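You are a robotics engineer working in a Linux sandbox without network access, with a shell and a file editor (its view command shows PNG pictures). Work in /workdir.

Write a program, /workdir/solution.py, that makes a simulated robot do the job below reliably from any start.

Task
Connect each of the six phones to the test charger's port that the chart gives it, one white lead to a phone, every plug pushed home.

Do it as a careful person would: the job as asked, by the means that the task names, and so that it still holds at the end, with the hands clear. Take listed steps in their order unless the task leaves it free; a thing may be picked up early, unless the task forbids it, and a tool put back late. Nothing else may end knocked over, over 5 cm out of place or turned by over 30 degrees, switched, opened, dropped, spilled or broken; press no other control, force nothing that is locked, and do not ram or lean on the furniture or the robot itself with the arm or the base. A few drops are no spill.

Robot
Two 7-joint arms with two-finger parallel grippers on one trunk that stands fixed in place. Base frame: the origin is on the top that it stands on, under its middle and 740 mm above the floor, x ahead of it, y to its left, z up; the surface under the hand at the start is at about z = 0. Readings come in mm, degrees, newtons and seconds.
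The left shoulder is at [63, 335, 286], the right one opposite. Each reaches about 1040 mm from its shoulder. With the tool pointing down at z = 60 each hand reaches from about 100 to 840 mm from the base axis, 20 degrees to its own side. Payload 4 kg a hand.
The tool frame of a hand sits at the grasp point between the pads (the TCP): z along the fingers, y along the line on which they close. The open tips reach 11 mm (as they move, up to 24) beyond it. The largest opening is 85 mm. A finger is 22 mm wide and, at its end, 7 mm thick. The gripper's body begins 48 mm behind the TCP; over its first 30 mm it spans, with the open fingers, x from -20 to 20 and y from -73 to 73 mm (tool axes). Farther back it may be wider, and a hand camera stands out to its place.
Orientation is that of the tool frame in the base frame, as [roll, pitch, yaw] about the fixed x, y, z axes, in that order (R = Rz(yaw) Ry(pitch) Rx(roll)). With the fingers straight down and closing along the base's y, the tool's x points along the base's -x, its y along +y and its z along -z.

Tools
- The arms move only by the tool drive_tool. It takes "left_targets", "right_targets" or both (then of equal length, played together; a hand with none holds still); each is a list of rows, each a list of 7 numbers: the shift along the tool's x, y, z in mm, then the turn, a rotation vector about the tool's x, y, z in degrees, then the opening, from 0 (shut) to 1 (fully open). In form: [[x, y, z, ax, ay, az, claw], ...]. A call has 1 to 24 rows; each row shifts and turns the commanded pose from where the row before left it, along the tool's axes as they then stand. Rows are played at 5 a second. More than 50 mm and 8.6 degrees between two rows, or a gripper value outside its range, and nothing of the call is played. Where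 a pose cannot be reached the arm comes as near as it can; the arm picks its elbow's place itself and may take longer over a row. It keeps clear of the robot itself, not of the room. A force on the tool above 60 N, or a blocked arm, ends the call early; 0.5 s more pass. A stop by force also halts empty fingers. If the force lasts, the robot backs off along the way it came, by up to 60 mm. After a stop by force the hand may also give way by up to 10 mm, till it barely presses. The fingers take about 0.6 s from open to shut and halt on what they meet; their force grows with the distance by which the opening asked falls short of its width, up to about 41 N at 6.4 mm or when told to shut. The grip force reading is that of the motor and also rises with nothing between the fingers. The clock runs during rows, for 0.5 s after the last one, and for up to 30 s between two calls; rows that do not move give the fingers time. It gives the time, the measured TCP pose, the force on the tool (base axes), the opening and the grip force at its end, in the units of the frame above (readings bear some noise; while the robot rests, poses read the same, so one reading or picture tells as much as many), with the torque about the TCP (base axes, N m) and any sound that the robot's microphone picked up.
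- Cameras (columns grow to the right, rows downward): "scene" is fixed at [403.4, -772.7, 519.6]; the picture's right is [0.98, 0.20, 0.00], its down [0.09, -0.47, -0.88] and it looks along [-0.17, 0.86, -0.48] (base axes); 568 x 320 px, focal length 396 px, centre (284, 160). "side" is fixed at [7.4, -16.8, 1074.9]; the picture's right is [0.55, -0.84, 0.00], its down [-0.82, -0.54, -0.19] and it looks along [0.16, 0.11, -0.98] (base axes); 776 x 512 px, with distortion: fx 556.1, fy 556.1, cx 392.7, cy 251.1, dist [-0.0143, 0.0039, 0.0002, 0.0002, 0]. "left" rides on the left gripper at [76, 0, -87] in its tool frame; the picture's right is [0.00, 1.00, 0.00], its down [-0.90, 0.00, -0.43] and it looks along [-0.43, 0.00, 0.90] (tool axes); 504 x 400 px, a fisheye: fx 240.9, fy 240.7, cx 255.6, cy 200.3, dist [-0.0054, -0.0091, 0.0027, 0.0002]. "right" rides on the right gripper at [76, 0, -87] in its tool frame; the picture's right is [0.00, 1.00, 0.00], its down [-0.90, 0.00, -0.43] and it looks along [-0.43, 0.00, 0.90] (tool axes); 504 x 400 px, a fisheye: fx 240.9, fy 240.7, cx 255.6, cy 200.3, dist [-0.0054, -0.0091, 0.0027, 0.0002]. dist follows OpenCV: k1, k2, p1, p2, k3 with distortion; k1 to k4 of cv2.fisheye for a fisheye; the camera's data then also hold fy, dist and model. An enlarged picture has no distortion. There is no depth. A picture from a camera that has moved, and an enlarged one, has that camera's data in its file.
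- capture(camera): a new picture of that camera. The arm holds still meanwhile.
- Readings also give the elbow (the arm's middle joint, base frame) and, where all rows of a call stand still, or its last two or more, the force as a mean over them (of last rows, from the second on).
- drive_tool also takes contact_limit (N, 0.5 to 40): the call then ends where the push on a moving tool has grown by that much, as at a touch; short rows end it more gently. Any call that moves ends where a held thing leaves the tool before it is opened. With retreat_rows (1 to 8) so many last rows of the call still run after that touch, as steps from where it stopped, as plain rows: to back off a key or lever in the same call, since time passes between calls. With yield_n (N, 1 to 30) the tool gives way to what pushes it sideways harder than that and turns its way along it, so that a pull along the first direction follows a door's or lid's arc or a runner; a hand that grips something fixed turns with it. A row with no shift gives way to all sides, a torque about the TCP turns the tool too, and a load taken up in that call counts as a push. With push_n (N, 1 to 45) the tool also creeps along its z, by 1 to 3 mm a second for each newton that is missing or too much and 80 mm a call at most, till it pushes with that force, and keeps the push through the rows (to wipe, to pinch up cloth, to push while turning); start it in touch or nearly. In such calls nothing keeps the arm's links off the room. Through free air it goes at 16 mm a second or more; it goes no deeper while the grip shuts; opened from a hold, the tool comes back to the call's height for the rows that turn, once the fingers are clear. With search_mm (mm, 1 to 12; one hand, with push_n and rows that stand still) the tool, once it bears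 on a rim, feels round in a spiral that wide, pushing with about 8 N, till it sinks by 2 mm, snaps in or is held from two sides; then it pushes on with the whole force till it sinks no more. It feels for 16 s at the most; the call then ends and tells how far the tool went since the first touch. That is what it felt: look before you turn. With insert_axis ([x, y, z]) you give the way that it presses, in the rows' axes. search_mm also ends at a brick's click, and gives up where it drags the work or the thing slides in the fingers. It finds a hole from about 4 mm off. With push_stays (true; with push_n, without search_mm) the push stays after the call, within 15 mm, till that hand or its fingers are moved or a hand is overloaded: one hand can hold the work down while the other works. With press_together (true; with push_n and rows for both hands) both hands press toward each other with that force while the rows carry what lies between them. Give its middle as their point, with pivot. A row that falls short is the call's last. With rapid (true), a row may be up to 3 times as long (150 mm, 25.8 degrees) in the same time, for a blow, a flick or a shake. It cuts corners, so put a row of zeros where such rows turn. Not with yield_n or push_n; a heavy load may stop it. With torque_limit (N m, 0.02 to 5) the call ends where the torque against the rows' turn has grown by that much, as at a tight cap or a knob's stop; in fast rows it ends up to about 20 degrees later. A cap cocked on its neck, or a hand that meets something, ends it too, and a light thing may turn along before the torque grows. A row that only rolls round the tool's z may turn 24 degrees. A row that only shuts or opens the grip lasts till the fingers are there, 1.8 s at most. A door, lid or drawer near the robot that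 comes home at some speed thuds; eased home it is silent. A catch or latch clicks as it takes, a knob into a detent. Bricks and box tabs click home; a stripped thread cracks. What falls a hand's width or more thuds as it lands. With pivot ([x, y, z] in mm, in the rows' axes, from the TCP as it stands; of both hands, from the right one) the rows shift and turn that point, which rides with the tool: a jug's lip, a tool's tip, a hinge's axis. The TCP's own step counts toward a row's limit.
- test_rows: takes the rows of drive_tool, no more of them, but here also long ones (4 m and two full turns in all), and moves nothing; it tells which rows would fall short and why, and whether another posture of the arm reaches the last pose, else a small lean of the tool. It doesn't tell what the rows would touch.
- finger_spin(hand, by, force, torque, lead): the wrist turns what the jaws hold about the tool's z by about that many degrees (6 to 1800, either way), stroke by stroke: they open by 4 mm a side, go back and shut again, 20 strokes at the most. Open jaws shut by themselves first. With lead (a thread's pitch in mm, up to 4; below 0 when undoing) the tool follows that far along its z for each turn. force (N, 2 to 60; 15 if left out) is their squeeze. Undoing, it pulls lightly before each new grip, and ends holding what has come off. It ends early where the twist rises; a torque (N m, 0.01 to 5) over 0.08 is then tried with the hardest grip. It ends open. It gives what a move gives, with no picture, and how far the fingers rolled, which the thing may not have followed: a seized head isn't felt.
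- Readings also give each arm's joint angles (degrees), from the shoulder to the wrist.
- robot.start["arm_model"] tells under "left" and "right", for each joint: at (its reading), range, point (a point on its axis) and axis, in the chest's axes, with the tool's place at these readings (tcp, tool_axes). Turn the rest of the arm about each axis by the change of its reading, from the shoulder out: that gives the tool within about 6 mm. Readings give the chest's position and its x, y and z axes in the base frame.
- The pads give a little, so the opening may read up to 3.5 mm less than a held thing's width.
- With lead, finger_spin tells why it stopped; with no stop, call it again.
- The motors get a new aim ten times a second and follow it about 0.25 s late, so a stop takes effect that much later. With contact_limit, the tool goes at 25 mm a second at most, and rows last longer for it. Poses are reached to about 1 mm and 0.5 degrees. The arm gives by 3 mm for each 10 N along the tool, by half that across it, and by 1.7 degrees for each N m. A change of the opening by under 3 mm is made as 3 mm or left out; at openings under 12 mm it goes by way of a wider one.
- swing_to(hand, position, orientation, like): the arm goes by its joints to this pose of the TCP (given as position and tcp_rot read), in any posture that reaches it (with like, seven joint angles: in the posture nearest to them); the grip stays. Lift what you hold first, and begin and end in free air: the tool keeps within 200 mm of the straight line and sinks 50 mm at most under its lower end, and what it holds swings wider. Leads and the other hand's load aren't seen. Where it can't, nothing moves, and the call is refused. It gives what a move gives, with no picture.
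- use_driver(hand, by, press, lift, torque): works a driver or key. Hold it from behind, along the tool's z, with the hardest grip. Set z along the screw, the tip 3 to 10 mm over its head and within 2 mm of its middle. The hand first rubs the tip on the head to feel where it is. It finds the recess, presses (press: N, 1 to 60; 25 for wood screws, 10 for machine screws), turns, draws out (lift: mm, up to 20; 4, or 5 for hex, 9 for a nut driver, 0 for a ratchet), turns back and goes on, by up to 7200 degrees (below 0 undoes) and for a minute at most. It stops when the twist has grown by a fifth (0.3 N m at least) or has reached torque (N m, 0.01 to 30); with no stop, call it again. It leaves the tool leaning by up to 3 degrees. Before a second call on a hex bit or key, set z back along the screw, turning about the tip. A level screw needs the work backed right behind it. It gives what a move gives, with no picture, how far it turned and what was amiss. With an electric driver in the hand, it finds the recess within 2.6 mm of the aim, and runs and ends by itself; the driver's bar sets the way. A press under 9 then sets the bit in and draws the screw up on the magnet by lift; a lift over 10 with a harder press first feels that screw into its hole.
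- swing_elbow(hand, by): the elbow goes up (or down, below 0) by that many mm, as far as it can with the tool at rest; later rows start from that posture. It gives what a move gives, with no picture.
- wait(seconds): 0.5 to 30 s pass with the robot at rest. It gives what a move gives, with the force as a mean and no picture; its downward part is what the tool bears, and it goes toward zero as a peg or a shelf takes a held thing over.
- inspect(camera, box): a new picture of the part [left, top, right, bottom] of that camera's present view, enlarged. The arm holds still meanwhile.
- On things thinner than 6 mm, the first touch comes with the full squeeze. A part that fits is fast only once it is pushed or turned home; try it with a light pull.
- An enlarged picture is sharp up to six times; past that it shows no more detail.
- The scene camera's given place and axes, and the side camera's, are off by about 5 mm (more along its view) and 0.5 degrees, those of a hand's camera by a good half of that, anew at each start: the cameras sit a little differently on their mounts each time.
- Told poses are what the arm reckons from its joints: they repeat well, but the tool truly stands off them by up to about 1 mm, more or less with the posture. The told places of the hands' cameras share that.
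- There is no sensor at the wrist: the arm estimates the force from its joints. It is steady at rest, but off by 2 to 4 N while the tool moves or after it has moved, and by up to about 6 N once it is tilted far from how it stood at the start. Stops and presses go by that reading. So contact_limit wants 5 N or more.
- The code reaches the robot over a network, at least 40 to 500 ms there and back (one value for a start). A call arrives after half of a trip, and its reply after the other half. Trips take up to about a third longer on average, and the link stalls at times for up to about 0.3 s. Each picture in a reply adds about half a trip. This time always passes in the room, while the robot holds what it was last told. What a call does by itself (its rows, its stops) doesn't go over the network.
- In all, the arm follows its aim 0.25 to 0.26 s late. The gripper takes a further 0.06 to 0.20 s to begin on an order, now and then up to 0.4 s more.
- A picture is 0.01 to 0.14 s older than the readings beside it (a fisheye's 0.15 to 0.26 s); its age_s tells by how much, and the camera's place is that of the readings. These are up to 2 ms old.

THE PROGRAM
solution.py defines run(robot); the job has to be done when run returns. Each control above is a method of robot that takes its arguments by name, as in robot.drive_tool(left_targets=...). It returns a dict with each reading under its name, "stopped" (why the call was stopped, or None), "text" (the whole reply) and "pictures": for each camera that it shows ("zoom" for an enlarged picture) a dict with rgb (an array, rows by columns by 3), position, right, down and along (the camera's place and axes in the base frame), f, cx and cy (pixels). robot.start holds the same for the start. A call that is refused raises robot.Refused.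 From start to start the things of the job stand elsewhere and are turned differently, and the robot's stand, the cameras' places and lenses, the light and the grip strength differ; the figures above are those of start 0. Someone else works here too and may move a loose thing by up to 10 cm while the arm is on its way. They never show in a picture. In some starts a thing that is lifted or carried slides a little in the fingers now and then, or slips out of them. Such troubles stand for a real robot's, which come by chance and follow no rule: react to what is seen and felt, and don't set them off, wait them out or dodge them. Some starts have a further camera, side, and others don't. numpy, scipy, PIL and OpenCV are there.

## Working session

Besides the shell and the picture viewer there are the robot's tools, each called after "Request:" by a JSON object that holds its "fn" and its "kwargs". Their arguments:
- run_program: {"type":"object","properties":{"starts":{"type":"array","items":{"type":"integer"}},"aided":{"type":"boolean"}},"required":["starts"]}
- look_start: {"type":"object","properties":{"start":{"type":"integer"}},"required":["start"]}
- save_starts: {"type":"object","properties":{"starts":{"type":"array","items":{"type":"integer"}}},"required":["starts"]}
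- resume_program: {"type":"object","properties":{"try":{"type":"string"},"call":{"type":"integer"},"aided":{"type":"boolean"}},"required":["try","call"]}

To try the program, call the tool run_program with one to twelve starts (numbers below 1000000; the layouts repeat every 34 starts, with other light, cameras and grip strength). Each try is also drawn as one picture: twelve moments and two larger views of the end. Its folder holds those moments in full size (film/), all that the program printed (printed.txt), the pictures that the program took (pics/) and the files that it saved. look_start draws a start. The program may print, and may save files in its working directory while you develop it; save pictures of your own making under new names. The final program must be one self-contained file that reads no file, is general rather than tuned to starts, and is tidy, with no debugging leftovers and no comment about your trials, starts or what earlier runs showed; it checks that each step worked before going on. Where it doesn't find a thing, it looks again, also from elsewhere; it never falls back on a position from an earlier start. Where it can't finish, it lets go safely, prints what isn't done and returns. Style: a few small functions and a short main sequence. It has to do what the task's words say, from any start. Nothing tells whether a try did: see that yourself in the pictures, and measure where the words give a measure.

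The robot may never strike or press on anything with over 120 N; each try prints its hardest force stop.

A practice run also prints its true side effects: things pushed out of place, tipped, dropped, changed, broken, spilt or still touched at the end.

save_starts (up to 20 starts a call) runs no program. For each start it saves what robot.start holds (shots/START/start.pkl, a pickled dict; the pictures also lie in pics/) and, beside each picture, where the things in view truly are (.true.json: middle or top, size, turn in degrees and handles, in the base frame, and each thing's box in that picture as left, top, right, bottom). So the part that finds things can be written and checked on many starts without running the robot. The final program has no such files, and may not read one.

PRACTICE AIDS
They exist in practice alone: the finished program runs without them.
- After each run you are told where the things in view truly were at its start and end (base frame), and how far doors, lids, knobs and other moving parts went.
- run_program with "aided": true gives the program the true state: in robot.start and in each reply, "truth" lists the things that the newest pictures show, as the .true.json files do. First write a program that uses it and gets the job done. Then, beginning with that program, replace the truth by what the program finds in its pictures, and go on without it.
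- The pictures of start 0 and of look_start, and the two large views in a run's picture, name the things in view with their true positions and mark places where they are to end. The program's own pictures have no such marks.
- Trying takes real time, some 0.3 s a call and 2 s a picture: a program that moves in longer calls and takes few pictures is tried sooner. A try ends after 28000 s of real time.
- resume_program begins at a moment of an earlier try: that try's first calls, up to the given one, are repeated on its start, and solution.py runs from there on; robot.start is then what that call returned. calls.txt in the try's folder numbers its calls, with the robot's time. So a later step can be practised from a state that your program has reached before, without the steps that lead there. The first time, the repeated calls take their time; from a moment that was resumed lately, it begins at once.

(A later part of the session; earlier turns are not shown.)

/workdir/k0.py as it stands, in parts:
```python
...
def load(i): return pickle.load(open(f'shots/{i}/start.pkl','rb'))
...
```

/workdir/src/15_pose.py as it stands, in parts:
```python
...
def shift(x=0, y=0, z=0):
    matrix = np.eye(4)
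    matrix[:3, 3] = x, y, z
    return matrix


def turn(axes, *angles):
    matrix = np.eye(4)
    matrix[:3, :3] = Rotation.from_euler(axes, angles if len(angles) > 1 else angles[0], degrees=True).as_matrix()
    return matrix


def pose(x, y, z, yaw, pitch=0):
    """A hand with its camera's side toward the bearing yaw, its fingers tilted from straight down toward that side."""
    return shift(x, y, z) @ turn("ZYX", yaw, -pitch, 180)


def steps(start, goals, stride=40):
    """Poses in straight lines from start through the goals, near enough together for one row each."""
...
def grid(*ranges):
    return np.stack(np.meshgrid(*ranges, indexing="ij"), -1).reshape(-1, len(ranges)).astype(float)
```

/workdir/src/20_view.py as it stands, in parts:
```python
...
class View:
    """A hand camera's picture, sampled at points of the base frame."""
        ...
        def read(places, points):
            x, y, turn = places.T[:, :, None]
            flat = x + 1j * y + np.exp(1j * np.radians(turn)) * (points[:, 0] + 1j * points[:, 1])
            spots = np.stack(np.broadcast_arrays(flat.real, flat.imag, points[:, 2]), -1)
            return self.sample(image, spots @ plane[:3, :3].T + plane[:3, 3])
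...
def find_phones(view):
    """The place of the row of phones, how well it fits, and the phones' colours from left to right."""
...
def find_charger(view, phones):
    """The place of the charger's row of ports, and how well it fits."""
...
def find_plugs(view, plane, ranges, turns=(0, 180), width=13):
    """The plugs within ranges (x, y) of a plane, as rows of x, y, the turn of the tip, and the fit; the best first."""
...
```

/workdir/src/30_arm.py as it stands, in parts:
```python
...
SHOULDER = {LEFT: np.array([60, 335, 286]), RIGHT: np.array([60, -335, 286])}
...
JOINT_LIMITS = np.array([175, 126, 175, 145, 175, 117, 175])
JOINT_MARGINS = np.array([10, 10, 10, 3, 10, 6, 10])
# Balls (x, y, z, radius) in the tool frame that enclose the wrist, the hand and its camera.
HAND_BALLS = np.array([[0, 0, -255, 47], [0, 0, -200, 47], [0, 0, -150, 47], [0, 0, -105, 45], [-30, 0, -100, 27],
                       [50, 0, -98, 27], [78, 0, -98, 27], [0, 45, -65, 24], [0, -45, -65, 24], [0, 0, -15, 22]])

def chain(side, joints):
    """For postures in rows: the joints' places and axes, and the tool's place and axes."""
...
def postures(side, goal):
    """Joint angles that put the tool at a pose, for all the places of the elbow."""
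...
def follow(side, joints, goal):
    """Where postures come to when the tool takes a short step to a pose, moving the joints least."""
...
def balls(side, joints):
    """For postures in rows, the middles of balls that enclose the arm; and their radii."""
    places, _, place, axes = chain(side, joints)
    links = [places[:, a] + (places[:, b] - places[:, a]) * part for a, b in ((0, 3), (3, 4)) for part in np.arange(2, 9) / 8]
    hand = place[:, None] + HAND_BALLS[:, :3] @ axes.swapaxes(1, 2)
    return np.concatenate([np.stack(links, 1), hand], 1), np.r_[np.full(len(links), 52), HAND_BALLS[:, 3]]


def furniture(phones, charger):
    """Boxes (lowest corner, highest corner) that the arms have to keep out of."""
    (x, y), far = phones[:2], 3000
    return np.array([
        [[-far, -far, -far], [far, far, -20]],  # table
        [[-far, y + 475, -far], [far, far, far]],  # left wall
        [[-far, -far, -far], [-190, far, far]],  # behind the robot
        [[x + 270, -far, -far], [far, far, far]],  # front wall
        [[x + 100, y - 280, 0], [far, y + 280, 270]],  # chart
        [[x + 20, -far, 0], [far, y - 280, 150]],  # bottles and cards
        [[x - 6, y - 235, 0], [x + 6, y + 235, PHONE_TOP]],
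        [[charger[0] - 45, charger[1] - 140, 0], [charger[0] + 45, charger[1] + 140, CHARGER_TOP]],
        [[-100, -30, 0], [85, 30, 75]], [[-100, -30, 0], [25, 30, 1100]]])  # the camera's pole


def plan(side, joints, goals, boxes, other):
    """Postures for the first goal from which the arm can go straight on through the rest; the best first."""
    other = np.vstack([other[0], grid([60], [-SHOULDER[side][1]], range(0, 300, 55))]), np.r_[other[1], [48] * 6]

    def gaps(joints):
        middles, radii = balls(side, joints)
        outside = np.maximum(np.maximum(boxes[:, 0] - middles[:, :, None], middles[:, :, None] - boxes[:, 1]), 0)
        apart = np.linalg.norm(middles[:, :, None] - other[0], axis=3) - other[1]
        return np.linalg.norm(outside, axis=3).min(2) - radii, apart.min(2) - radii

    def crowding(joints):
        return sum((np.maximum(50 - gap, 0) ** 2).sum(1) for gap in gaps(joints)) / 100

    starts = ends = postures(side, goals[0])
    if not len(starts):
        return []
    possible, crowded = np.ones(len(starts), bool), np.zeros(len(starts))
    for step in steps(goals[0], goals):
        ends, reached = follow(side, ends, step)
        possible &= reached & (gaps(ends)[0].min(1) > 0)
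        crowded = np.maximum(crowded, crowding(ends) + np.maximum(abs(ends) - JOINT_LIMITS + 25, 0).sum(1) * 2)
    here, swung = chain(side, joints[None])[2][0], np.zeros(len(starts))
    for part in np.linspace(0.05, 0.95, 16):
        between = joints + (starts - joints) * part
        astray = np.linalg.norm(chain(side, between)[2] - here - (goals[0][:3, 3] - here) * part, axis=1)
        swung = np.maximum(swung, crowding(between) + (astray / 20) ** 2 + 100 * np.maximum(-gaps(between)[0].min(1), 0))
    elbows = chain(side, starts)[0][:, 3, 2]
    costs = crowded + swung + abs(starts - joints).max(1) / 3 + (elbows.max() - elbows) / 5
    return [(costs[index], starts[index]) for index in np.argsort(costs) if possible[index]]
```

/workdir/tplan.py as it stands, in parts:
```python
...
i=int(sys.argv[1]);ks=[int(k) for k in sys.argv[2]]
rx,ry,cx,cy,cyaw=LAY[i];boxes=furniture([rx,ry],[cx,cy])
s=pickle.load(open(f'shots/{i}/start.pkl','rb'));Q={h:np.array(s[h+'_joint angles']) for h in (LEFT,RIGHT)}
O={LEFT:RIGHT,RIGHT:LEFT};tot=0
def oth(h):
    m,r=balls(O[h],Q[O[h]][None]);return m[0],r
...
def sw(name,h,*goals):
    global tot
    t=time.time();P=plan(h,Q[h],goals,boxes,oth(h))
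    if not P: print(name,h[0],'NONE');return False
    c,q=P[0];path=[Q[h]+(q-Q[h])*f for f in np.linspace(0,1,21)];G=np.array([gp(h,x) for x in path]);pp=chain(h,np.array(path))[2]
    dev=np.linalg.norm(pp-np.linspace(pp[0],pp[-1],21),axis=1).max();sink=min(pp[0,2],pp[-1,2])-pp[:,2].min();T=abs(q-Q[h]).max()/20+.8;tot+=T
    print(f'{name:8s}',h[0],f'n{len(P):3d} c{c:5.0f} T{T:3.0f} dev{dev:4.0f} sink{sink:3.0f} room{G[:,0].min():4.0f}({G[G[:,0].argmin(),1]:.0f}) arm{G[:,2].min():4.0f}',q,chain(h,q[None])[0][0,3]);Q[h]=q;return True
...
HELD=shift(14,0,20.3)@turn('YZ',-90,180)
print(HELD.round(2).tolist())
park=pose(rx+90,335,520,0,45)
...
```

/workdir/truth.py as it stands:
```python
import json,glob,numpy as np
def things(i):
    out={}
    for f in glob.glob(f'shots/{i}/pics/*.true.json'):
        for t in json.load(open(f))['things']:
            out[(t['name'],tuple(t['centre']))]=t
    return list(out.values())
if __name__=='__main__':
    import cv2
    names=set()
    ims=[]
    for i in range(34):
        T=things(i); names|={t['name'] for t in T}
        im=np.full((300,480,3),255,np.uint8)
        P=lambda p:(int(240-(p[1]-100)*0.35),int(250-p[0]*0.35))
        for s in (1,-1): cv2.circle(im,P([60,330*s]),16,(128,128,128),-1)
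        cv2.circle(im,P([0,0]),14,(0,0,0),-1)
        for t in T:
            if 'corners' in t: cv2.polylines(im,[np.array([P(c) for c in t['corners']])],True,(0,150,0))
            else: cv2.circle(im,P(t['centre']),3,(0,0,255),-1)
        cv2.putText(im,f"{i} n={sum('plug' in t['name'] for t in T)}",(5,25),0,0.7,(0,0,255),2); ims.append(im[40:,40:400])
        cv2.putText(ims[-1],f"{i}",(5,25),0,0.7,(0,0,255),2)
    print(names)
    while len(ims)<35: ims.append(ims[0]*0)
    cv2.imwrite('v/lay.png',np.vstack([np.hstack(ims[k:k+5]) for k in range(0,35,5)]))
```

```bash
cd /workdir && python3 - <<'E'
s=open('/workdir/src/30_arm.py').read()
s=s.replace("""        [[x + 100, y - 280, 0], [far, y + 280, 270]],  # chart
""","""        [[x + 80, y - 280, 0], [far, y + 280, 150]], [[x + 150, y - 280, 0], [far, y + 280, 275]],  # chart
""")
a=s.index('def plan(')
s=s[:a]+'''def plan(side, joints, goals, boxes, others):
    """Postures for the first goal from which the arm can go straight on through the rest; the best first.

    It has to keep out of the boxes, and away from the other balls (x, y, z, radius).
    """
    def gaps(joints):
        middles, radii = balls(side, joints)
        outside = np.maximum(np.maximum(boxes[:, 0] - middles[:, :, None], middles[:, :, None] - boxes[:, 1]), 0)
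        apart = np.linalg.norm(middles[:, :, None] - others[:, :3], axis=3) - others[:, 3]
        return np.linalg.norm(outside, axis=3).min(2) - radii, apart.min(2) - radii

    def crowding(gaps):
        return sum(60 * np.exp(-gap / 20).sum(1) for gap in gaps)

    starts = ends = postures(side, goals[0])
    if not len(starts):
        return []
    possible, driven, swung = True, [], []
    for step in steps(goals[0], goals):
        ends, reached = follow(side, ends, step)
        room, arm = gaps(ends)
        possible &= reached & (room.min(1) > 0) & (arm[:, :-6].min(1) > 0)
        driven.append(crowding((room, arm[:, :-6])) + 2 * np.maximum(abs(ends) - JOINT_LIMITS + 25, 0).sum(1))
    here = chain(side, joints[None])[2]
    for part in np.linspace(0.05, 0.95, 16):
        between = joints + (starts - joints) * part
        astray = np.linalg.norm(chain(side, between)[2] - here - (goals[0][:3, 3] - here) * part, axis=1)
        swung.append(crowding(gaps(between)) + (astray / 20) ** 2)
    elbows = chain(side, starts)[0][:, 3, 2]
    costs = np.max(driven, 0) + np.max(swung, 0) + abs(starts - joints).max(1) / 5 + (elbows.max() - elbows) / 5
    return [(costs[index], starts[index]) for index in np.argsort(costs) if possible[index]]


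def obstacle(side, joints):
    """Balls (x, y, z, radius) that enclose an arm and its base."""
    middles, radii = balls(side, joints[None])
    return np.vstack([np.c_[middles[0], radii], grid([60], [SHOULDER[side][1]], range(10, 300, 55), [48])])
'''
open('/workdir/src/30_arm.py','w').write(s)
s=open('/workdir/tplan.py').read()
s=s.replace("P=plan(h,Q[h],goals,boxes,oth(h))","P=plan(h,Q[h],goals,boxes,np.vstack([obstacle(O[h],Q[O[h]]),grid([265],[160],range(110,450,30),[5])]) if name=='catch' else obstacle(O[h],Q[O[h]]))").replace("print(HELD.round(2).tolist())","")
open('/workdir/tplan.py','w').write(s)
E
python3 tplan.py 2 04; python3 tplan.py 3 15
cat > tpick.py <<'E'
import pickle,time,sys,glob
exec(''.join(open(f).read() for f in sorted(glob.glob('src/[123]*.py'))))
from truth import things
np.set_printoptions(precision=0,suppress=True,linewidth=200)
up=lambda T,z:shift(z=z)@T
inv=np.linalg.inv
HELD=shift(14,0,20.3)@turn('YZ',-90,180)
for i in range(34):
    s=pickle.load(open(f'shots/{i}/start.pkl','rb'))
    r=[find_phones(View(s['pictures'][h])) for h in ('scene',)]
    plugs=[t for t in things(i) if 'plug' in t['name']];P=np.array([t['centre'] for t in plugs])
    ry=round(((P[:6,1].mean()+P[6:,1].mean())/2+5-10)/50)*50-5;rx=468
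    boxes=furniture([rx,ry],[380,ry]);ql=np.array([-43,-6,-38,89,-9,51,7.]);qr=np.array([62,37,-18,72,11,73,10.]);out=[]
    for n,t in enumerate(plugs):
        sgn=1 if n<6 else -1
        plug=pose(*t['centre'],t['yaw']-sgn*90,90);g=plug@inv(HELD)
        top=g.copy();top[:3,3]=[*(g[:2,3]+np.clip([250,-20]-g[:2,3],-150,150)),400]
        out.append(len(plan(RIGHT,qr,[up(g,60),g,up(g,100),top],boxes,obstacle(LEFT,ql))))
    print(i,ry,out,[P[k,:2].astype(int).tolist() for k in range(10) if not out[k//2*2] and not out[k//2*2+1]])
E
python3 tpick.py
```

```text
park     l n 75 c   55 T  9 dev  67 sink  5 room  66(1) arm 257 [119.   8. 129.  89. -15.  52.  12.] [ 31. 283. 703.]
front    r n 82 c   24 T  5 dev  43 sink 20 room  96(5) arm 139 [ 52.  28. -45.  95.  63.  80.  65.] [ 182. -181.  658.]
-- 0 115.0 [354.  79.] [89.0, 46.0, 4.0] 25.0
vantage  r n 60 c   17 T  4 dev  29 sink  0 room 105(10) arm 120 [ 58.  38. -26.  72.  16.  74.   6.] [ 197. -115.  618.]
pick r NONE
give     r n 96 c   26 T  6 dev  21 sink  0 room 139(10) arm 121 [ -37.   22. -106.  110.  -16.   22.   43.] [ 183. -428.  678.]
take     l n 14 c  118 T  7 dev  81 sink 59 room  59(1) arm  54 [ -7. -12.  -4.  80. -33. 110.  81.] [-26. 325. 698.]
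hang     l n 24 c  130 T  6 dev  15 sink 12 room  86(1) arm  38 [-59.  -6. -84.  77.  -6. 104. -26.] [ 36. 295. 704.]
catch    r n 28 c  198 T 10 dev 147 sink  0 room  23(8) arm  43 [  14.   78.  -14.  133. -112.   87. -147.] [ 460. -237.  375.]
take2    l n 46 c   98 T  7 dev  80 sink  0 room  76(1) arm  68 [ -6.   7. -62. 121.   7.  56. 120.] [110. 341. 704.]
park     l n 75 c   68 T  6 dev  67 sink  0 room  66(1) arm 168 [-15.  -5. -13.  89.  -3.  51.   2.] [ 27. 326. 706.]
-- 4 -205.0 [354. -89.] [188.0, -115.0, 4.0] 3.0
vantage  r n 88 c   89 T  5 dev 143 sink  0 room  37(8) arm 378 [  -9.   -8.  -43.  129.   -6.   57. -120.] [   3. -326.  703.]
pick     r n 21 c   73 T  5 dev  20 sink  0 room  95(9) arm 358 [  68.   20.    8.  137.   -7.   24. -141.] [ 113. -203.  682.]
give     r n 96 c   45 T 10 dev  29 sink  0 room 149(10) arm 224 [145. -25.  73. 110.  -3.  22.  31.] [ 205. -435.  668.]
take     l n 14 c   80 T  5 dev  32 sink 15 room  66(1) arm  54 [ -7. -12.  -4.  80. -33. 110.  81.] [-26. 325. 698.]
hang l NONE
catch    r n 14 c  273 T 10 dev 219 sink  0 room  23(8) arm  72 [  10.   79.  -18.  133. -111.   82. -145.] [ 466. -262.  368.]
   rows l False room  30(7) arm 151 [ 51.  62. -27.   8.  25. 110. -56.]
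take2    l n 74 c   65 T  8 dev  32 sink  0 room 101(5) arm  57 [ 56.  42. -32.  66.  22.  77.  94.] [219. 101. 598.]
park     l n 75 c   61 T  9 dev  87 sink  4 room  66(1) arm 261 [108.  10. 123.  89. -21.  53.  17.] [ 36. 262. 700.]
111.13264285287183
park     l n131 c   47 T  6 dev 103 sink  0 room 136(1) arm 234 [48. -6. 41. 89. 10. 52. -8.] [ 28. 370. 704.]
front    r n 82 c   17 T  4 dev  33 sink 12 room 105(10) arm 177 [79. 22. -5. 95. 49. 66. 75.] [  92. -177.  675.]
-- 1 595.0 [357. 464.] [189.0, 578.0, 4.0] -21.0
vantage  r n 48 c   29 T  4 dev  11 sink  0 room  83(10) arm  94 [ 63.  49. -28.  51.  21.  84.   5.] [201. -51. 563.]
pick r NONE
give     r n 96 c   32 T  6 dev  44 sink  0 room 117(10) arm  99 [ -35.   25. -107.  110.   -3.   22.   31.] [ 205. -435.  668.]
take     l n 48 c   39 T  4 dev  46 sink  0 room 152(2) arm  54 [ 83. -24.  41.  80.  -6.  98.  46.] [ 40. 505. 671.]
hang     l n 28 c   54 T  5 dev  34 sink 25 room 171(2) arm  43 [124.   4.  95.  77.  -4. 103. -30.] [ 45. 313. 706.]
catch r NONE
   rows r False room -21(6) arm  59 [ 48. 108. -94.  52.  52. -14.  54.]
take2    l n 64 c  137 T  7 dev 104 sink  0 room 100(5) arm  68 [  -1.   15.   65.  116.  -16.   58. -106.] [168. 338. 693.]
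park     l n131 c   29 T  7 dev  24 sink  0 room 118(7) arm 115 [ 90. -19.  63.  89.  38.  60. -30.] [ 61. 471. 685.]
-- 5 275.0 [392. 299.] [307.0, 183.0, 4.0] -20.0
vantage  r n 51 c  348 T  7 dev 150 sink  0 room  21(6) arm 118 [ 43.  57. -76.  67.  54.  92. 164.] [318. -97. 518.]
pick     r n 38 c   56 T  2 dev   6 sink  0 room  71(8) arm 138 [ 37.  65. -66.  72.  58.  77. 150.] [ 364. -106.  465.]
give     r n 96 c   39 T  7 dev  50 sink  6 room 107(10) arm 225 [ -35.   25. -107.  110.   -3.   22.   31.] [ 205. -435.  668.]
take     l n 48 c   42 T  4 dev  37 sink 11 room 167(3) arm  54 [ 88. -26.  41.  80.  -3.  98.  42.] [ 55. 518. 665.]
hang     l n 46 c   54 T  5 dev  35 sink 27 room 187(2) arm  42 [131.   1.  97.  77.  -1. 103. -34.] [ 55. 329. 707.]
catch r NONE
   rows r False room -21(6) arm  59 [  7. 105. -68. 118.  38. -41.  72.]
take2    l n 71 c  119 T  9 dev  20 sink  0 room 100(5) arm  68 [ 97. -24.  55. 133.  22.  63. 124.] [ 83. 507. 669.]
   rows r True room -21(6) arm  42 [-17. 107. -57. 134.  49. -37.  73.]
park     l n131 c   27 T  6 dev  21 sink  0 room  94(7) arm 228 [ 95.  16. 118.  89. -32.  57.  25.] [ 49. 222. 691.]
81.12414006599442
0 45 [27, 28, 29, 35, 53, 0, 0, 18, 18, 24] []
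1 145 [27, 29, 52, 58, 0, 0, 11, 14, 18, 19] [[384, 332], [426, 326]]
2 -5 [0, 0, 25, 30, 31, 0, 0, 22, 22, 24] [[89, 46], [127, 64]]
3 395 [0, 0, 0, 0, 0, 0, 38, 42, 30, 34] [[131, 491], [169, 510], [189, 578], [228, 563], [386, 613], [421, 636]]
4 95 [25, 32, 33, 37, 44, 0, 19, 21, 25, 29] []
5 45 [27, 31, 28, 29, 37, 45, 0, 0, 18, 24] [[83, -84], [119, -106]]
6 -5 [18, 21, 26, 30, 56, 66, 0, 22, 35, 0] []
7 -5 [23, 24, 23, 26, 34, 34, 21, 24, 30, 0] []
8 -5 [22, 23, 23, 26, 50, 0, 27, 32, 37, 44] []
9 -5 [30, 34, 33, 45, 0, 0, 0, 0, 21, 29] [[354, 168], [396, 173], [80, -136], [124, -130]]
10 145 [27, 31, 40, 42, 0, 0, 0, 0, 20, 24] [[376, 296], [418, 292], [92, -2], [133, -9]]
11 245 [0, 0, 0, 0, 0, 0, 19, 21, 12, 15] [[118, 432], [159, 439], [201, 407], [243, 407], [372, 518], [411, 504]]
12 -5 [29, 33, 35, 39, 46, 0, 24, 25, 41, 46] []
13 195 [24, 34, 0, 0, 0, 0, 18, 20, 17, 21] [[287, 429], [323, 409], [381, 438], [414, 430]]
14 45 [26, 26, 33, 35, 62, 66, 18, 19, 27, 32] []
15 -5 [18, 22, 31, 33, 41, 40, 0, 0, 0, 0] [[116, -160], [159, -163], [193, -180], [235, -181]]
16 45 [23, 23, 34, 40, 50, 0, 0, 0, 28, 34] [[120, -127], [162, -125]]
17 45 [22, 24, 33, 42, 47, 0, 17, 24, 16, 21] []
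18 -5 [0, 16, 22, 25, 39, 38, 16, 19, 0, 34] []
19 -5 [26, 0, 27, 28, 30, 32, 0, 0, 28, 36] [[171, -165], [211, -160]]
20 -5 [0, 0, 22, 24, 59, 0, 21, 28, 0, 0] [[78, 57], [111, 83], [179, -197], [221, -194]]
21 -5 [0, 19, 21, 26, 44, 0, 18, 18, 28, 31] []
22 195 [0, 34, 50, 50, 0, 0, 15, 18, 12, 20] [[369, 378], [409, 391]]
23 -5 [26, 28, 26, 27, 0, 41, 21, 18, 27, 30] []
24 -5 [24, 25, 23, 23, 47, 0, 16, 18, 0, 41] []
25 345 [0, 0, 0, 0, 0, 0, 18, 19, 19, 26] [[92, 501], [132, 513], [226, 487], [264, 470], [301, 597], [343, 596]]
26 95 [45, 45, 52, 58, 46, 0, 18, 22, 31, 36] []
27 -5 [26, 26, 30, 36, 37, 41, 24, 30, 0, 42] []
28 95 [41, 47, 32, 37, 58, 58, 22, 24, 16, 20] []
29 -55 [17, 19, 28, 32, 53, 44, 0, 0, 0, 0] [[86, -151], [120, -126], [165, -182], [207, -182]]
30 145 [0, 30, 28, 32, 0, 0, 14, 15, 24, 28] [[304, 416], [346, 419]]
31 -5 [0, 21, 24, 27, 52, 58, 0, 0, 0, 30] [[95, -139], [135, -126]]
32 -5 [18, 21, 23, 27, 30, 33, 0, 0, 17, 24] [[207, -208], [249, -211]]
33 45 [39, 37, 45, 51, 46, 44, 18, 24, 0, 0] [[180, -153], [221, -150]]
```

```bash
cd /workdir && python3 - <<'E'
s=open('/workdir/src/30_arm.py').read()
a=s.index('def furniture');b=s.index('def plan(')
s=s[:a]+'''def furniture(phones, ports):
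    """Boxes (lowest corner, highest corner) that the arms have to keep out of."""
    (x, y), far = phones[:2], 3000
    return np.array([
        [[-far, -far, -far], [far, far, -20]],  # table
        [[-far, y + 475, -far], [far, far, far]],  # left wall
        [[-far, -far, -far], [-190, far, far]],  # behind the robot
        [[x + 270, -far, -far], [far, far, far]],  # front wall
        [[x + 80, y - 280, 0], [far, y + 280, 150]], [[x + 150, y - 280, 0], [far, y + 280, 275]],  # chart
        [[x + 20, -far, 0], [far, y - 280, 130]],  # bottles and cards
        [[x - 6, y - 235, 0], [x + 6, y + 235, PHONE_TOP]], [[x - 18, y - 245, 0], [x + 18, y + 245, 45]],  # rack
        [[-100, -28, 0], [85, 28, 75]], [[-100, -30, 0], [10, 30, 1100]],  # the camera's pole
        *([port - [35, 31, CHARGER_TOP], port + [35, 31, 0]] for port in ports)])


'''+s[b:]
s=s.replace("[0, 45, -65, 24], [0, -45, -65, 24], [0, 0, -15, 22]])","[0, 45, -68, 20], [0, -45, -68, 20], [0, 0, -25, 22],\n                       [0, 12, 5, 12], [0, -12, 5, 12]])").replace("arm[:, :-6]","arm[:, :-8]").replace("[10, 10, 10, 3, 10, 6, 10]","[10, 10, 10, 2, 10, 6, 10]")
open('/workdir/src/30_arm.py','w').write(s)
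s=open('/workdir/tplan.py').read()
s=s.replace("boxes=furniture([rx,ry],[cx,cy])","boxes=furniture([rx,ry],[(shift(cx,cy,35)@turn('Z',cyaw)@shift(y=p))[:3,3] for p in PORTS])")
open('/workdir/tplan.py','w').write(s)
E
cat > tpick.py <<'E'
import pickle,time,sys,glob
exec(''.join(open(f).read() for f in sorted(glob.glob('src/[123]*.py'))))
from truth import things
np.set_printoptions(precision=0,suppress=True,linewidth=200)
up=lambda T,z:shift(z=z)@T
inv=np.linalg.inv
def grip(plug,ahead=14,flip=0,tilt=0):
    x,y,t=plug[:3]
    return shift(x,y)@turn('Z',t)@shift(ahead)@pose(0,0,0,180+flip,tilt)@shift(11*np.sign(tilt),0,-24.3)
def path(h,g):
    top=g.copy();top[:3,3]=[*(g[:2,3]+np.clip([270,-20 if h==RIGHT else 250]-g[:2,3],-150,150)),380]
    return [up(g,60),g,up(g,100),top]
plane=shift(z=4)
try: D=pickle.load(open('v/lay.pkl','rb'))
except:
  D={}
  for i in range(34):
    if i<12:
        d=pickle.load(open(f'runs/014_start{i}/survey.pkl','rb'));v=View(d['front','left' if i==3 else 'right']['pic'])
        ph=find_phones(v)[0];ch=find_charger(v,ph)[0];P=[]
        for h in (LEFT,RIGHT):
            v=View(d['top',h]['pic']);P+=[p for p in find_plugs(v,plane,((30,ph[0]-20),(v.position[1]-360,v.position[1]+360))) if all(np.linalg.norm(p[:2]-o[:2])>15 for o in P)]
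    else:
        s=pickle.load(open(f'shots/{i}/start.pkl','rb'));T=[t for t in things(i) if 'plug' in t['name']];P=[np.array([*t['centre'][:2],t['yaw']+(-90 if n<6 else 90),1]) for n,t in enumerate(T)]
        ph,f,_=max((find_phones(View(s['pictures'][c])) for c in ('side','left','right') if c in s['pictures']),key=lambda r:r[1])
        ch,f2=max((find_charger(View(s['pictures'][c]),ph) for c in ('side','left','right') if c in s['pictures']),key=lambda r:r[1]);print(i,ph,f,ch,f2)
    D[i]=ph,ch,P
  pickle.dump(D,open('v/lay.pkl','wb'))
E
python3 tpick.py
```

```text
12 [472.  -7.   0.] 1.9742187 [373.   6.  14.] 1.9333522
13 [469. 192.   0.] 1.8689797 [389. 180.   6.] 1.8666757
14 [468.  44.   0.] 1.9882307 [377.  63.   6.] 1.9453206
15 [411.   4.   0.] 1.9124409 [331.  19.   7.] 1.857443
16 [475.  46.  -1.] 1.8815142 [383.  61.   7.] 1.9601659
17 [420.  49.   0.] 1.7138301 [314.  33.  -0.] 1.9274452
18 [416.  43.   0.] 1.9602213 [309.  53.  -4.] 1.9343603
19 [466.  -7.  -0.] 1.7761538 [389.  -9.   2.] 1.9398363
20 [464. -12.   0.] 2.0187798 [381.  -4.  -8.] 1.9415536
21 [475.  -7.   0.] 1.9819709 [369.  -0.  12.] 1.9529648
22 [492. 197.   0.] 1.8890738 [369. 181.  12.] 1.9064357
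23 [467.  -5.   0.] 1.8484795 [358. -16.  -9.] 1.9405876
24 [466.  -0.   0.] 1.8908497 [348.   4.  -4.] 1.8266999
25 [469. 395.   0.] 1.9115816 [368. 396. -15.] 1.9139736
26 [469.  95.   0.] 2.0555422 [387.  92.   6.] 1.9031664
27 [469.  -4.   0.] 1.7563953 [386.  10.  -8.] 1.9475839
28 [468.  94.   0.] 1.8882425 [380.  96.   2.] 1.8640772
29 [473.   4.   0.] 1.9244742 [360.  10.  -0.] 1.9337932
30 [477. 191.   0.] 1.8205739 [363. 183.   8.] 1.948238
31 [464.  -5.   0.] 1.8082268 [378.  -3.   3.] 1.9482883
32 [470.   0.   0.] 1.9274402 [372. -10.  -7.] 1.926046
33 [418.  43.   0.] 1.6738671 [332.  65.  -2.] 1.8679323
```

```bash
cd /workdir; ls; wc src/*
```

```text
__pycache__
dance.py
emu.py
k0.py
k1.py
lib0.py
m1.py
mont.py
pics
runs
sheet.py
shots
solution.py
src
st.py
start0
t1.py
tcal.py
tpick.py
tpl.py
tplan.py
truth.py
tst.py
v
   19   155   846 src/10_head.py
   37   157  1333 src/15_pose.py
  151   962  7682 src/20_view.py
  124   990  6899 src/30_arm.py
   82   459  3784 src/old_motion.txt
  413  2723 20544 total
```

```bash
cd /workdir; cat src/10_head.py src/15_pose.py src/20_view.py
```

```text
"""Connects each phone to the charger port that the chart gives it.

A lead lies flat, but its plugs go in upright.  So the right hand takes a plug
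across its front and passes it to the left hand, which takes it from behind and
plugs it in.  The lead's other plug is caught while it hangs from the left hand.

Lengths are in mm and angles in degrees.  Poses are 4 x 4 matrices.  A plug's
frame lies in the middle of its body, with z toward its tip and y across its width.
"""
import cv2
import numpy as np
from scipy.optimize import linear_sum_assignment
from scipy.spatial.transform import Rotation

LEFT, RIGHT = "left", "right"

# Offsets from the middle of their row, from left to right, which is from port 1 to port 6.
PORTS, PHONES, COLUMNS = (pitch * np.linspace(2.5, -2.5, 6) for pitch in (42, 80, 67.5))
CHARGER_TOP, PHONE_TOP = 35, 145


# ---------------------------------------------------------------- poses

def shift(x=0, y=0, z=0):
    matrix = np.eye(4)
    matrix[:3, 3] = x, y, z
    return matrix


def turn(axes, *angles):
    matrix = np.eye(4)
    matrix[:3, :3] = Rotation.from_euler(axes, angles if len(angles) > 1 else angles[0], degrees=True).as_matrix()
    return matrix


def pose(x, y, z, yaw, pitch=0):
    """A hand with its camera's side toward the bearing yaw, its fingers tilted from straight down toward that side."""
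    return shift(x, y, z) @ turn("ZYX", yaw, -pitch, 180)


def steps(start, goals, stride=40):
    """Poses in straight lines from start through the goals, near enough together for one row each."""
    path = []
    for goal in goals:
        way = goal[:3, 3] - start[:3, 3]
        twist = Rotation.from_matrix(start[:3, :3].T @ goal[:3, :3]).as_rotvec()
        count = int(np.ceil(max(np.linalg.norm(way) / stride, np.degrees(np.linalg.norm(twist)) / 7, 1e-3)))
        for part in np.arange(1, count + 1) / count:
            path.append(shift(*way * part) @ start)
            path[-1][:3, :3] = start[:3, :3] @ Rotation.from_rotvec(twist * part).as_matrix()
        start = goal
    return path


def grid(*ranges):
    return np.stack(np.meshgrid(*ranges, indexing="ij"), -1).reshape(-1, len(ranges)).astype(float)


# ---------------------------------------------------------------- pictures

class View:
    """A hand camera's picture, sampled at points of the base frame."""

    def __init__(self, picture, error=0.0):
        self.picture = picture
        self.position = np.array(picture["position"], float) + error
        self.axes = np.column_stack([picture["right"], picture["down"], picture["along"]])
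        self.colour = np.log(picture["rgb"].astype(np.float32) + 8)
        self.grey = self.colour.mean(2)
        self.white = self.colour[..., 0] - self.colour[..., 2] + 0.3 * self.grey  # as against the blue table

    def pixel(self, points):
        picture = self.picture
        x, y, z = np.moveaxis((points - self.position) @ self.axes, -1, 0)
        if picture.get("model") == "fisheye":
            radius = np.hypot(x, y) + 1e-9
            angle = np.arctan2(radius, z)
            scale = angle * np.polyval([*picture["dist"][::-1], 1], angle ** 2) / radius
        else:
            scale = 1 / np.maximum(z, 1e-3)
        return np.stack([picture["cx"] + picture["f"] * x * scale,
                         picture["cy"] + picture.get("fy", picture["f"]) * y * scale], -1)

    def sample(self, image, points):
        """The image's values at a two-dimensional array of points."""
        return cv2.remap(image, self.pixel(points).astype(np.float32), None, cv2.INTER_LINEAR,
                         borderMode=cv2.BORDER_REPLICATE)

    def reader(self, image, plane=np.eye(4)):
        """A function that reads the image at a thing's points, for many places (x, y, turn) of it on a plane."""
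        def read(places, points):
            x, y, turn = places.T[:, :, None]
            flat = x + 1j * y + np.exp(1j * np.radians(turn)) * (points[:, 0] + 1j * points[:, 1])
            spots = np.stack(np.broadcast_arrays(flat.real, flat.imag, points[:, 2]), -1)
            return self.sample(image, spots @ plane[:3, :3].T + plane[:3, 3])
        return read


def best_fit(score, guess, spans, counts):
    """The parameters near a guess that score highest, by ever finer grids, and their score."""
    guess, spans, counts = (np.array(value, float) for value in (guess, spans, counts))
    for _ in range(4):
        trials = guess + grid(*(np.linspace(-span, span, 2 * int(count) + 1) for span, count in zip(spans, counts)))
        scores = np.concatenate([score(part) for part in np.array_split(trials, len(trials) // 4000 + 1)])
        guess, spans, counts = trials[scores.argmax()], spans / np.maximum(counts, 1), np.minimum(counts, 3)
    return guess, scores.max()


def contrast(first, second, enough=0.5):
    return np.minimum(np.linalg.norm(first - second, axis=-1), enough).mean(1)


def find_phones(view):
    """The place of the row of phones, how well it fits, and the phones' colours from left to right."""
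    read = view.reader(view.colour)

    def score(places):
        face = lambda across, height: read(places, grid([-4], PHONES + across, [height]))
        middle = face(0, 125)
        edges = sum(contrast(middle, face(*spot)) for spot in ((38, 125), (-38, 125), (0, 158), (0, 84), (0, 101)))
        flaws = sum(contrast(middle, face(*spot)) for spot in ((27, 125), (-27, 125), (15, 138), (0, 70), (0, 50)))
        return edges - flaws

    place, fit = best_fit(score, [450, 200, 0], [90, 300, 6], [18, 75, 2])
    return place, fit, np.median(read(place[None], grid([-4], PHONES, range(114, 136, 3))).reshape(6, -1, 3), 1)


def find_chart(view, phones):
    """How well the chart behind the phones fits, and its colours from port 1 on."""
    read = view.reader(view.colour)

    def row(places, across, height):
        return read(places, grid([0.62 * height], COLUMNS + across, [154 + height]))

    def score(places):
        middle, paper = row(places, 0, 0), np.maximum(row(places, 21, 0), row(places, -21, 0))
        words = np.mean([paper - row(places, across, -30) for across in (-12, -4, 4, 12)], (0, 3))
        flaws = sum(contrast(middle, row(places, *spot)) for spot in ((8, 13), (-8, 13), (8, -13), (-8, -13)))
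        return 2 * contrast(middle, paper) + 2 * np.minimum(words.min(1), 0.2) - flaws - contrast(paper, row(places, 0, -50))

    place, fit = best_fit(score, phones + [135, 0, 0], [50, 110, 9], [12, 28, 5])
    return fit, np.median([row(place[None], across, height)[0] for across in (-5, 5) for height in (-10, 0, 10)], 0)


def find_charger(view, phones):
    """The place of the charger's row of ports, and how well it fits."""
    read = view.reader(view.grey)

    def score(places):
        def darker(ahead, across):
            return np.minimum(light - read(places, grid(ahead, across, [CHARGER_TOP])), 0.4).mean(1)

        blank = read(places, grid([-28, 0, 14], np.r_[PORTS + 21, -126], [CHARGER_TOP]))
        light = blank.mean(1, keepdims=True)
        return (darker([0], PORTS) + darker([-22], PORTS) + darker([-39], PORTS) + darker([37], PORTS)
                + darker([-15, 15], [-141, 141]) - 4 * blank.std(1))

    return best_fit(score, phones - [100, 0, 0], [70, 100, 21], [23, 25, 10])


def pair_up(chart, phones):
    """For each port, the number from the left of the phone that has its colour."""
    chart, phones = (colours - colours.mean(0) for colours in (chart, phones))
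    return linear_sum_assignment(((chart[:, None] - phones) ** 2).sum(2))[1]


def camera_error(view, tool):
    """How far a hand's camera stands off its told place (tool axes), from the light strips of its shut fingers."""
    def band(across, along):
        return grid([11], np.r_[across, np.negative(across)], along)

    length = np.arange(-10, 11, 4)
    edges = [(band([3.2], length), band([8.5], length)), (band([1.4], length), band([0.2], length)),
             (band([5.0], length), band([6.2], length)), (band([2, 3], [-11.5]), band([2, 3], [-12.9])),
             (band([0], [22.3]), band([0], [20.9])), (band([3.2], [-9, 18]), band([3.2], [-15, -17]))]
    grey = cv2.GaussianBlur(view.grey, (0, 0), 2)

    def score(errors):
        level = lambda points: view.sample(grey, (points - errors[:, None]) @ tool[:3, :3].T + tool[:3, 3]).mean(1)
        return sum(np.minimum(level(light) - level(dark), 0.8) for light, dark in edges)

    return best_fit(score, [0, 0, 0], [7, 6, 8], [14, 12, 10])


def find_plugs(view, plane, ranges, turns=(0, 180), width=13):
    """The plugs within ranges (x, y) of a plane, as rows of x, y, the turn of the tip, and the fit; the best first."""
    read = view.reader(view.white, plane)
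    outline = grid(np.arange(-31, 28, 2), np.arange(-11, 12, 2), [0])
    half = np.select([outline[:, 0] > end for end in (19, 12, -12, -19)], [-1, width / 3, width / 2, 2.7], 1.75)
    shape = np.clip((half - abs(outline[:, 1])) / 2 + 0.5, 0, 1)
    shape = (shape - shape.mean()) / np.linalg.norm(shape - shape.mean())

    def score(places):
        seen = read(places, outline)
        return seen @ shape / np.sqrt(seen.var(1) * len(shape) + 0.3)

    xs, ys = (np.arange(low, high, 2) for low, high in ranges)
    spots = grid(xs, ys, [0])
    image = read(grid(xs, [0], [0]), grid([0], ys, [0]))
    blobs = cv2.GaussianBlur(image, (0, 0), 2) - cv2.GaussianBlur(image, (0, 0), 6)
    peaks = np.flatnonzero((blobs == cv2.dilate(blobs, np.ones((13, 13)))) & (blobs > 0.08))
    plugs = []
    for peak in peaks[np.argsort(-blobs.flat[peaks])][:24]:
        place, fit = best_fit(score, spots[peak] + [0, 0, turns[0]], [8, 8, turns[1]], [3, 3, turns[1] // 12])
        if fit > 0.77 and all(np.linalg.norm(place[:2] - other[:2]) > 10 for other in plugs):
            plugs.append(np.r_[place, fit])
    return sorted(plugs, key=lambda plug: -plug[3])
```

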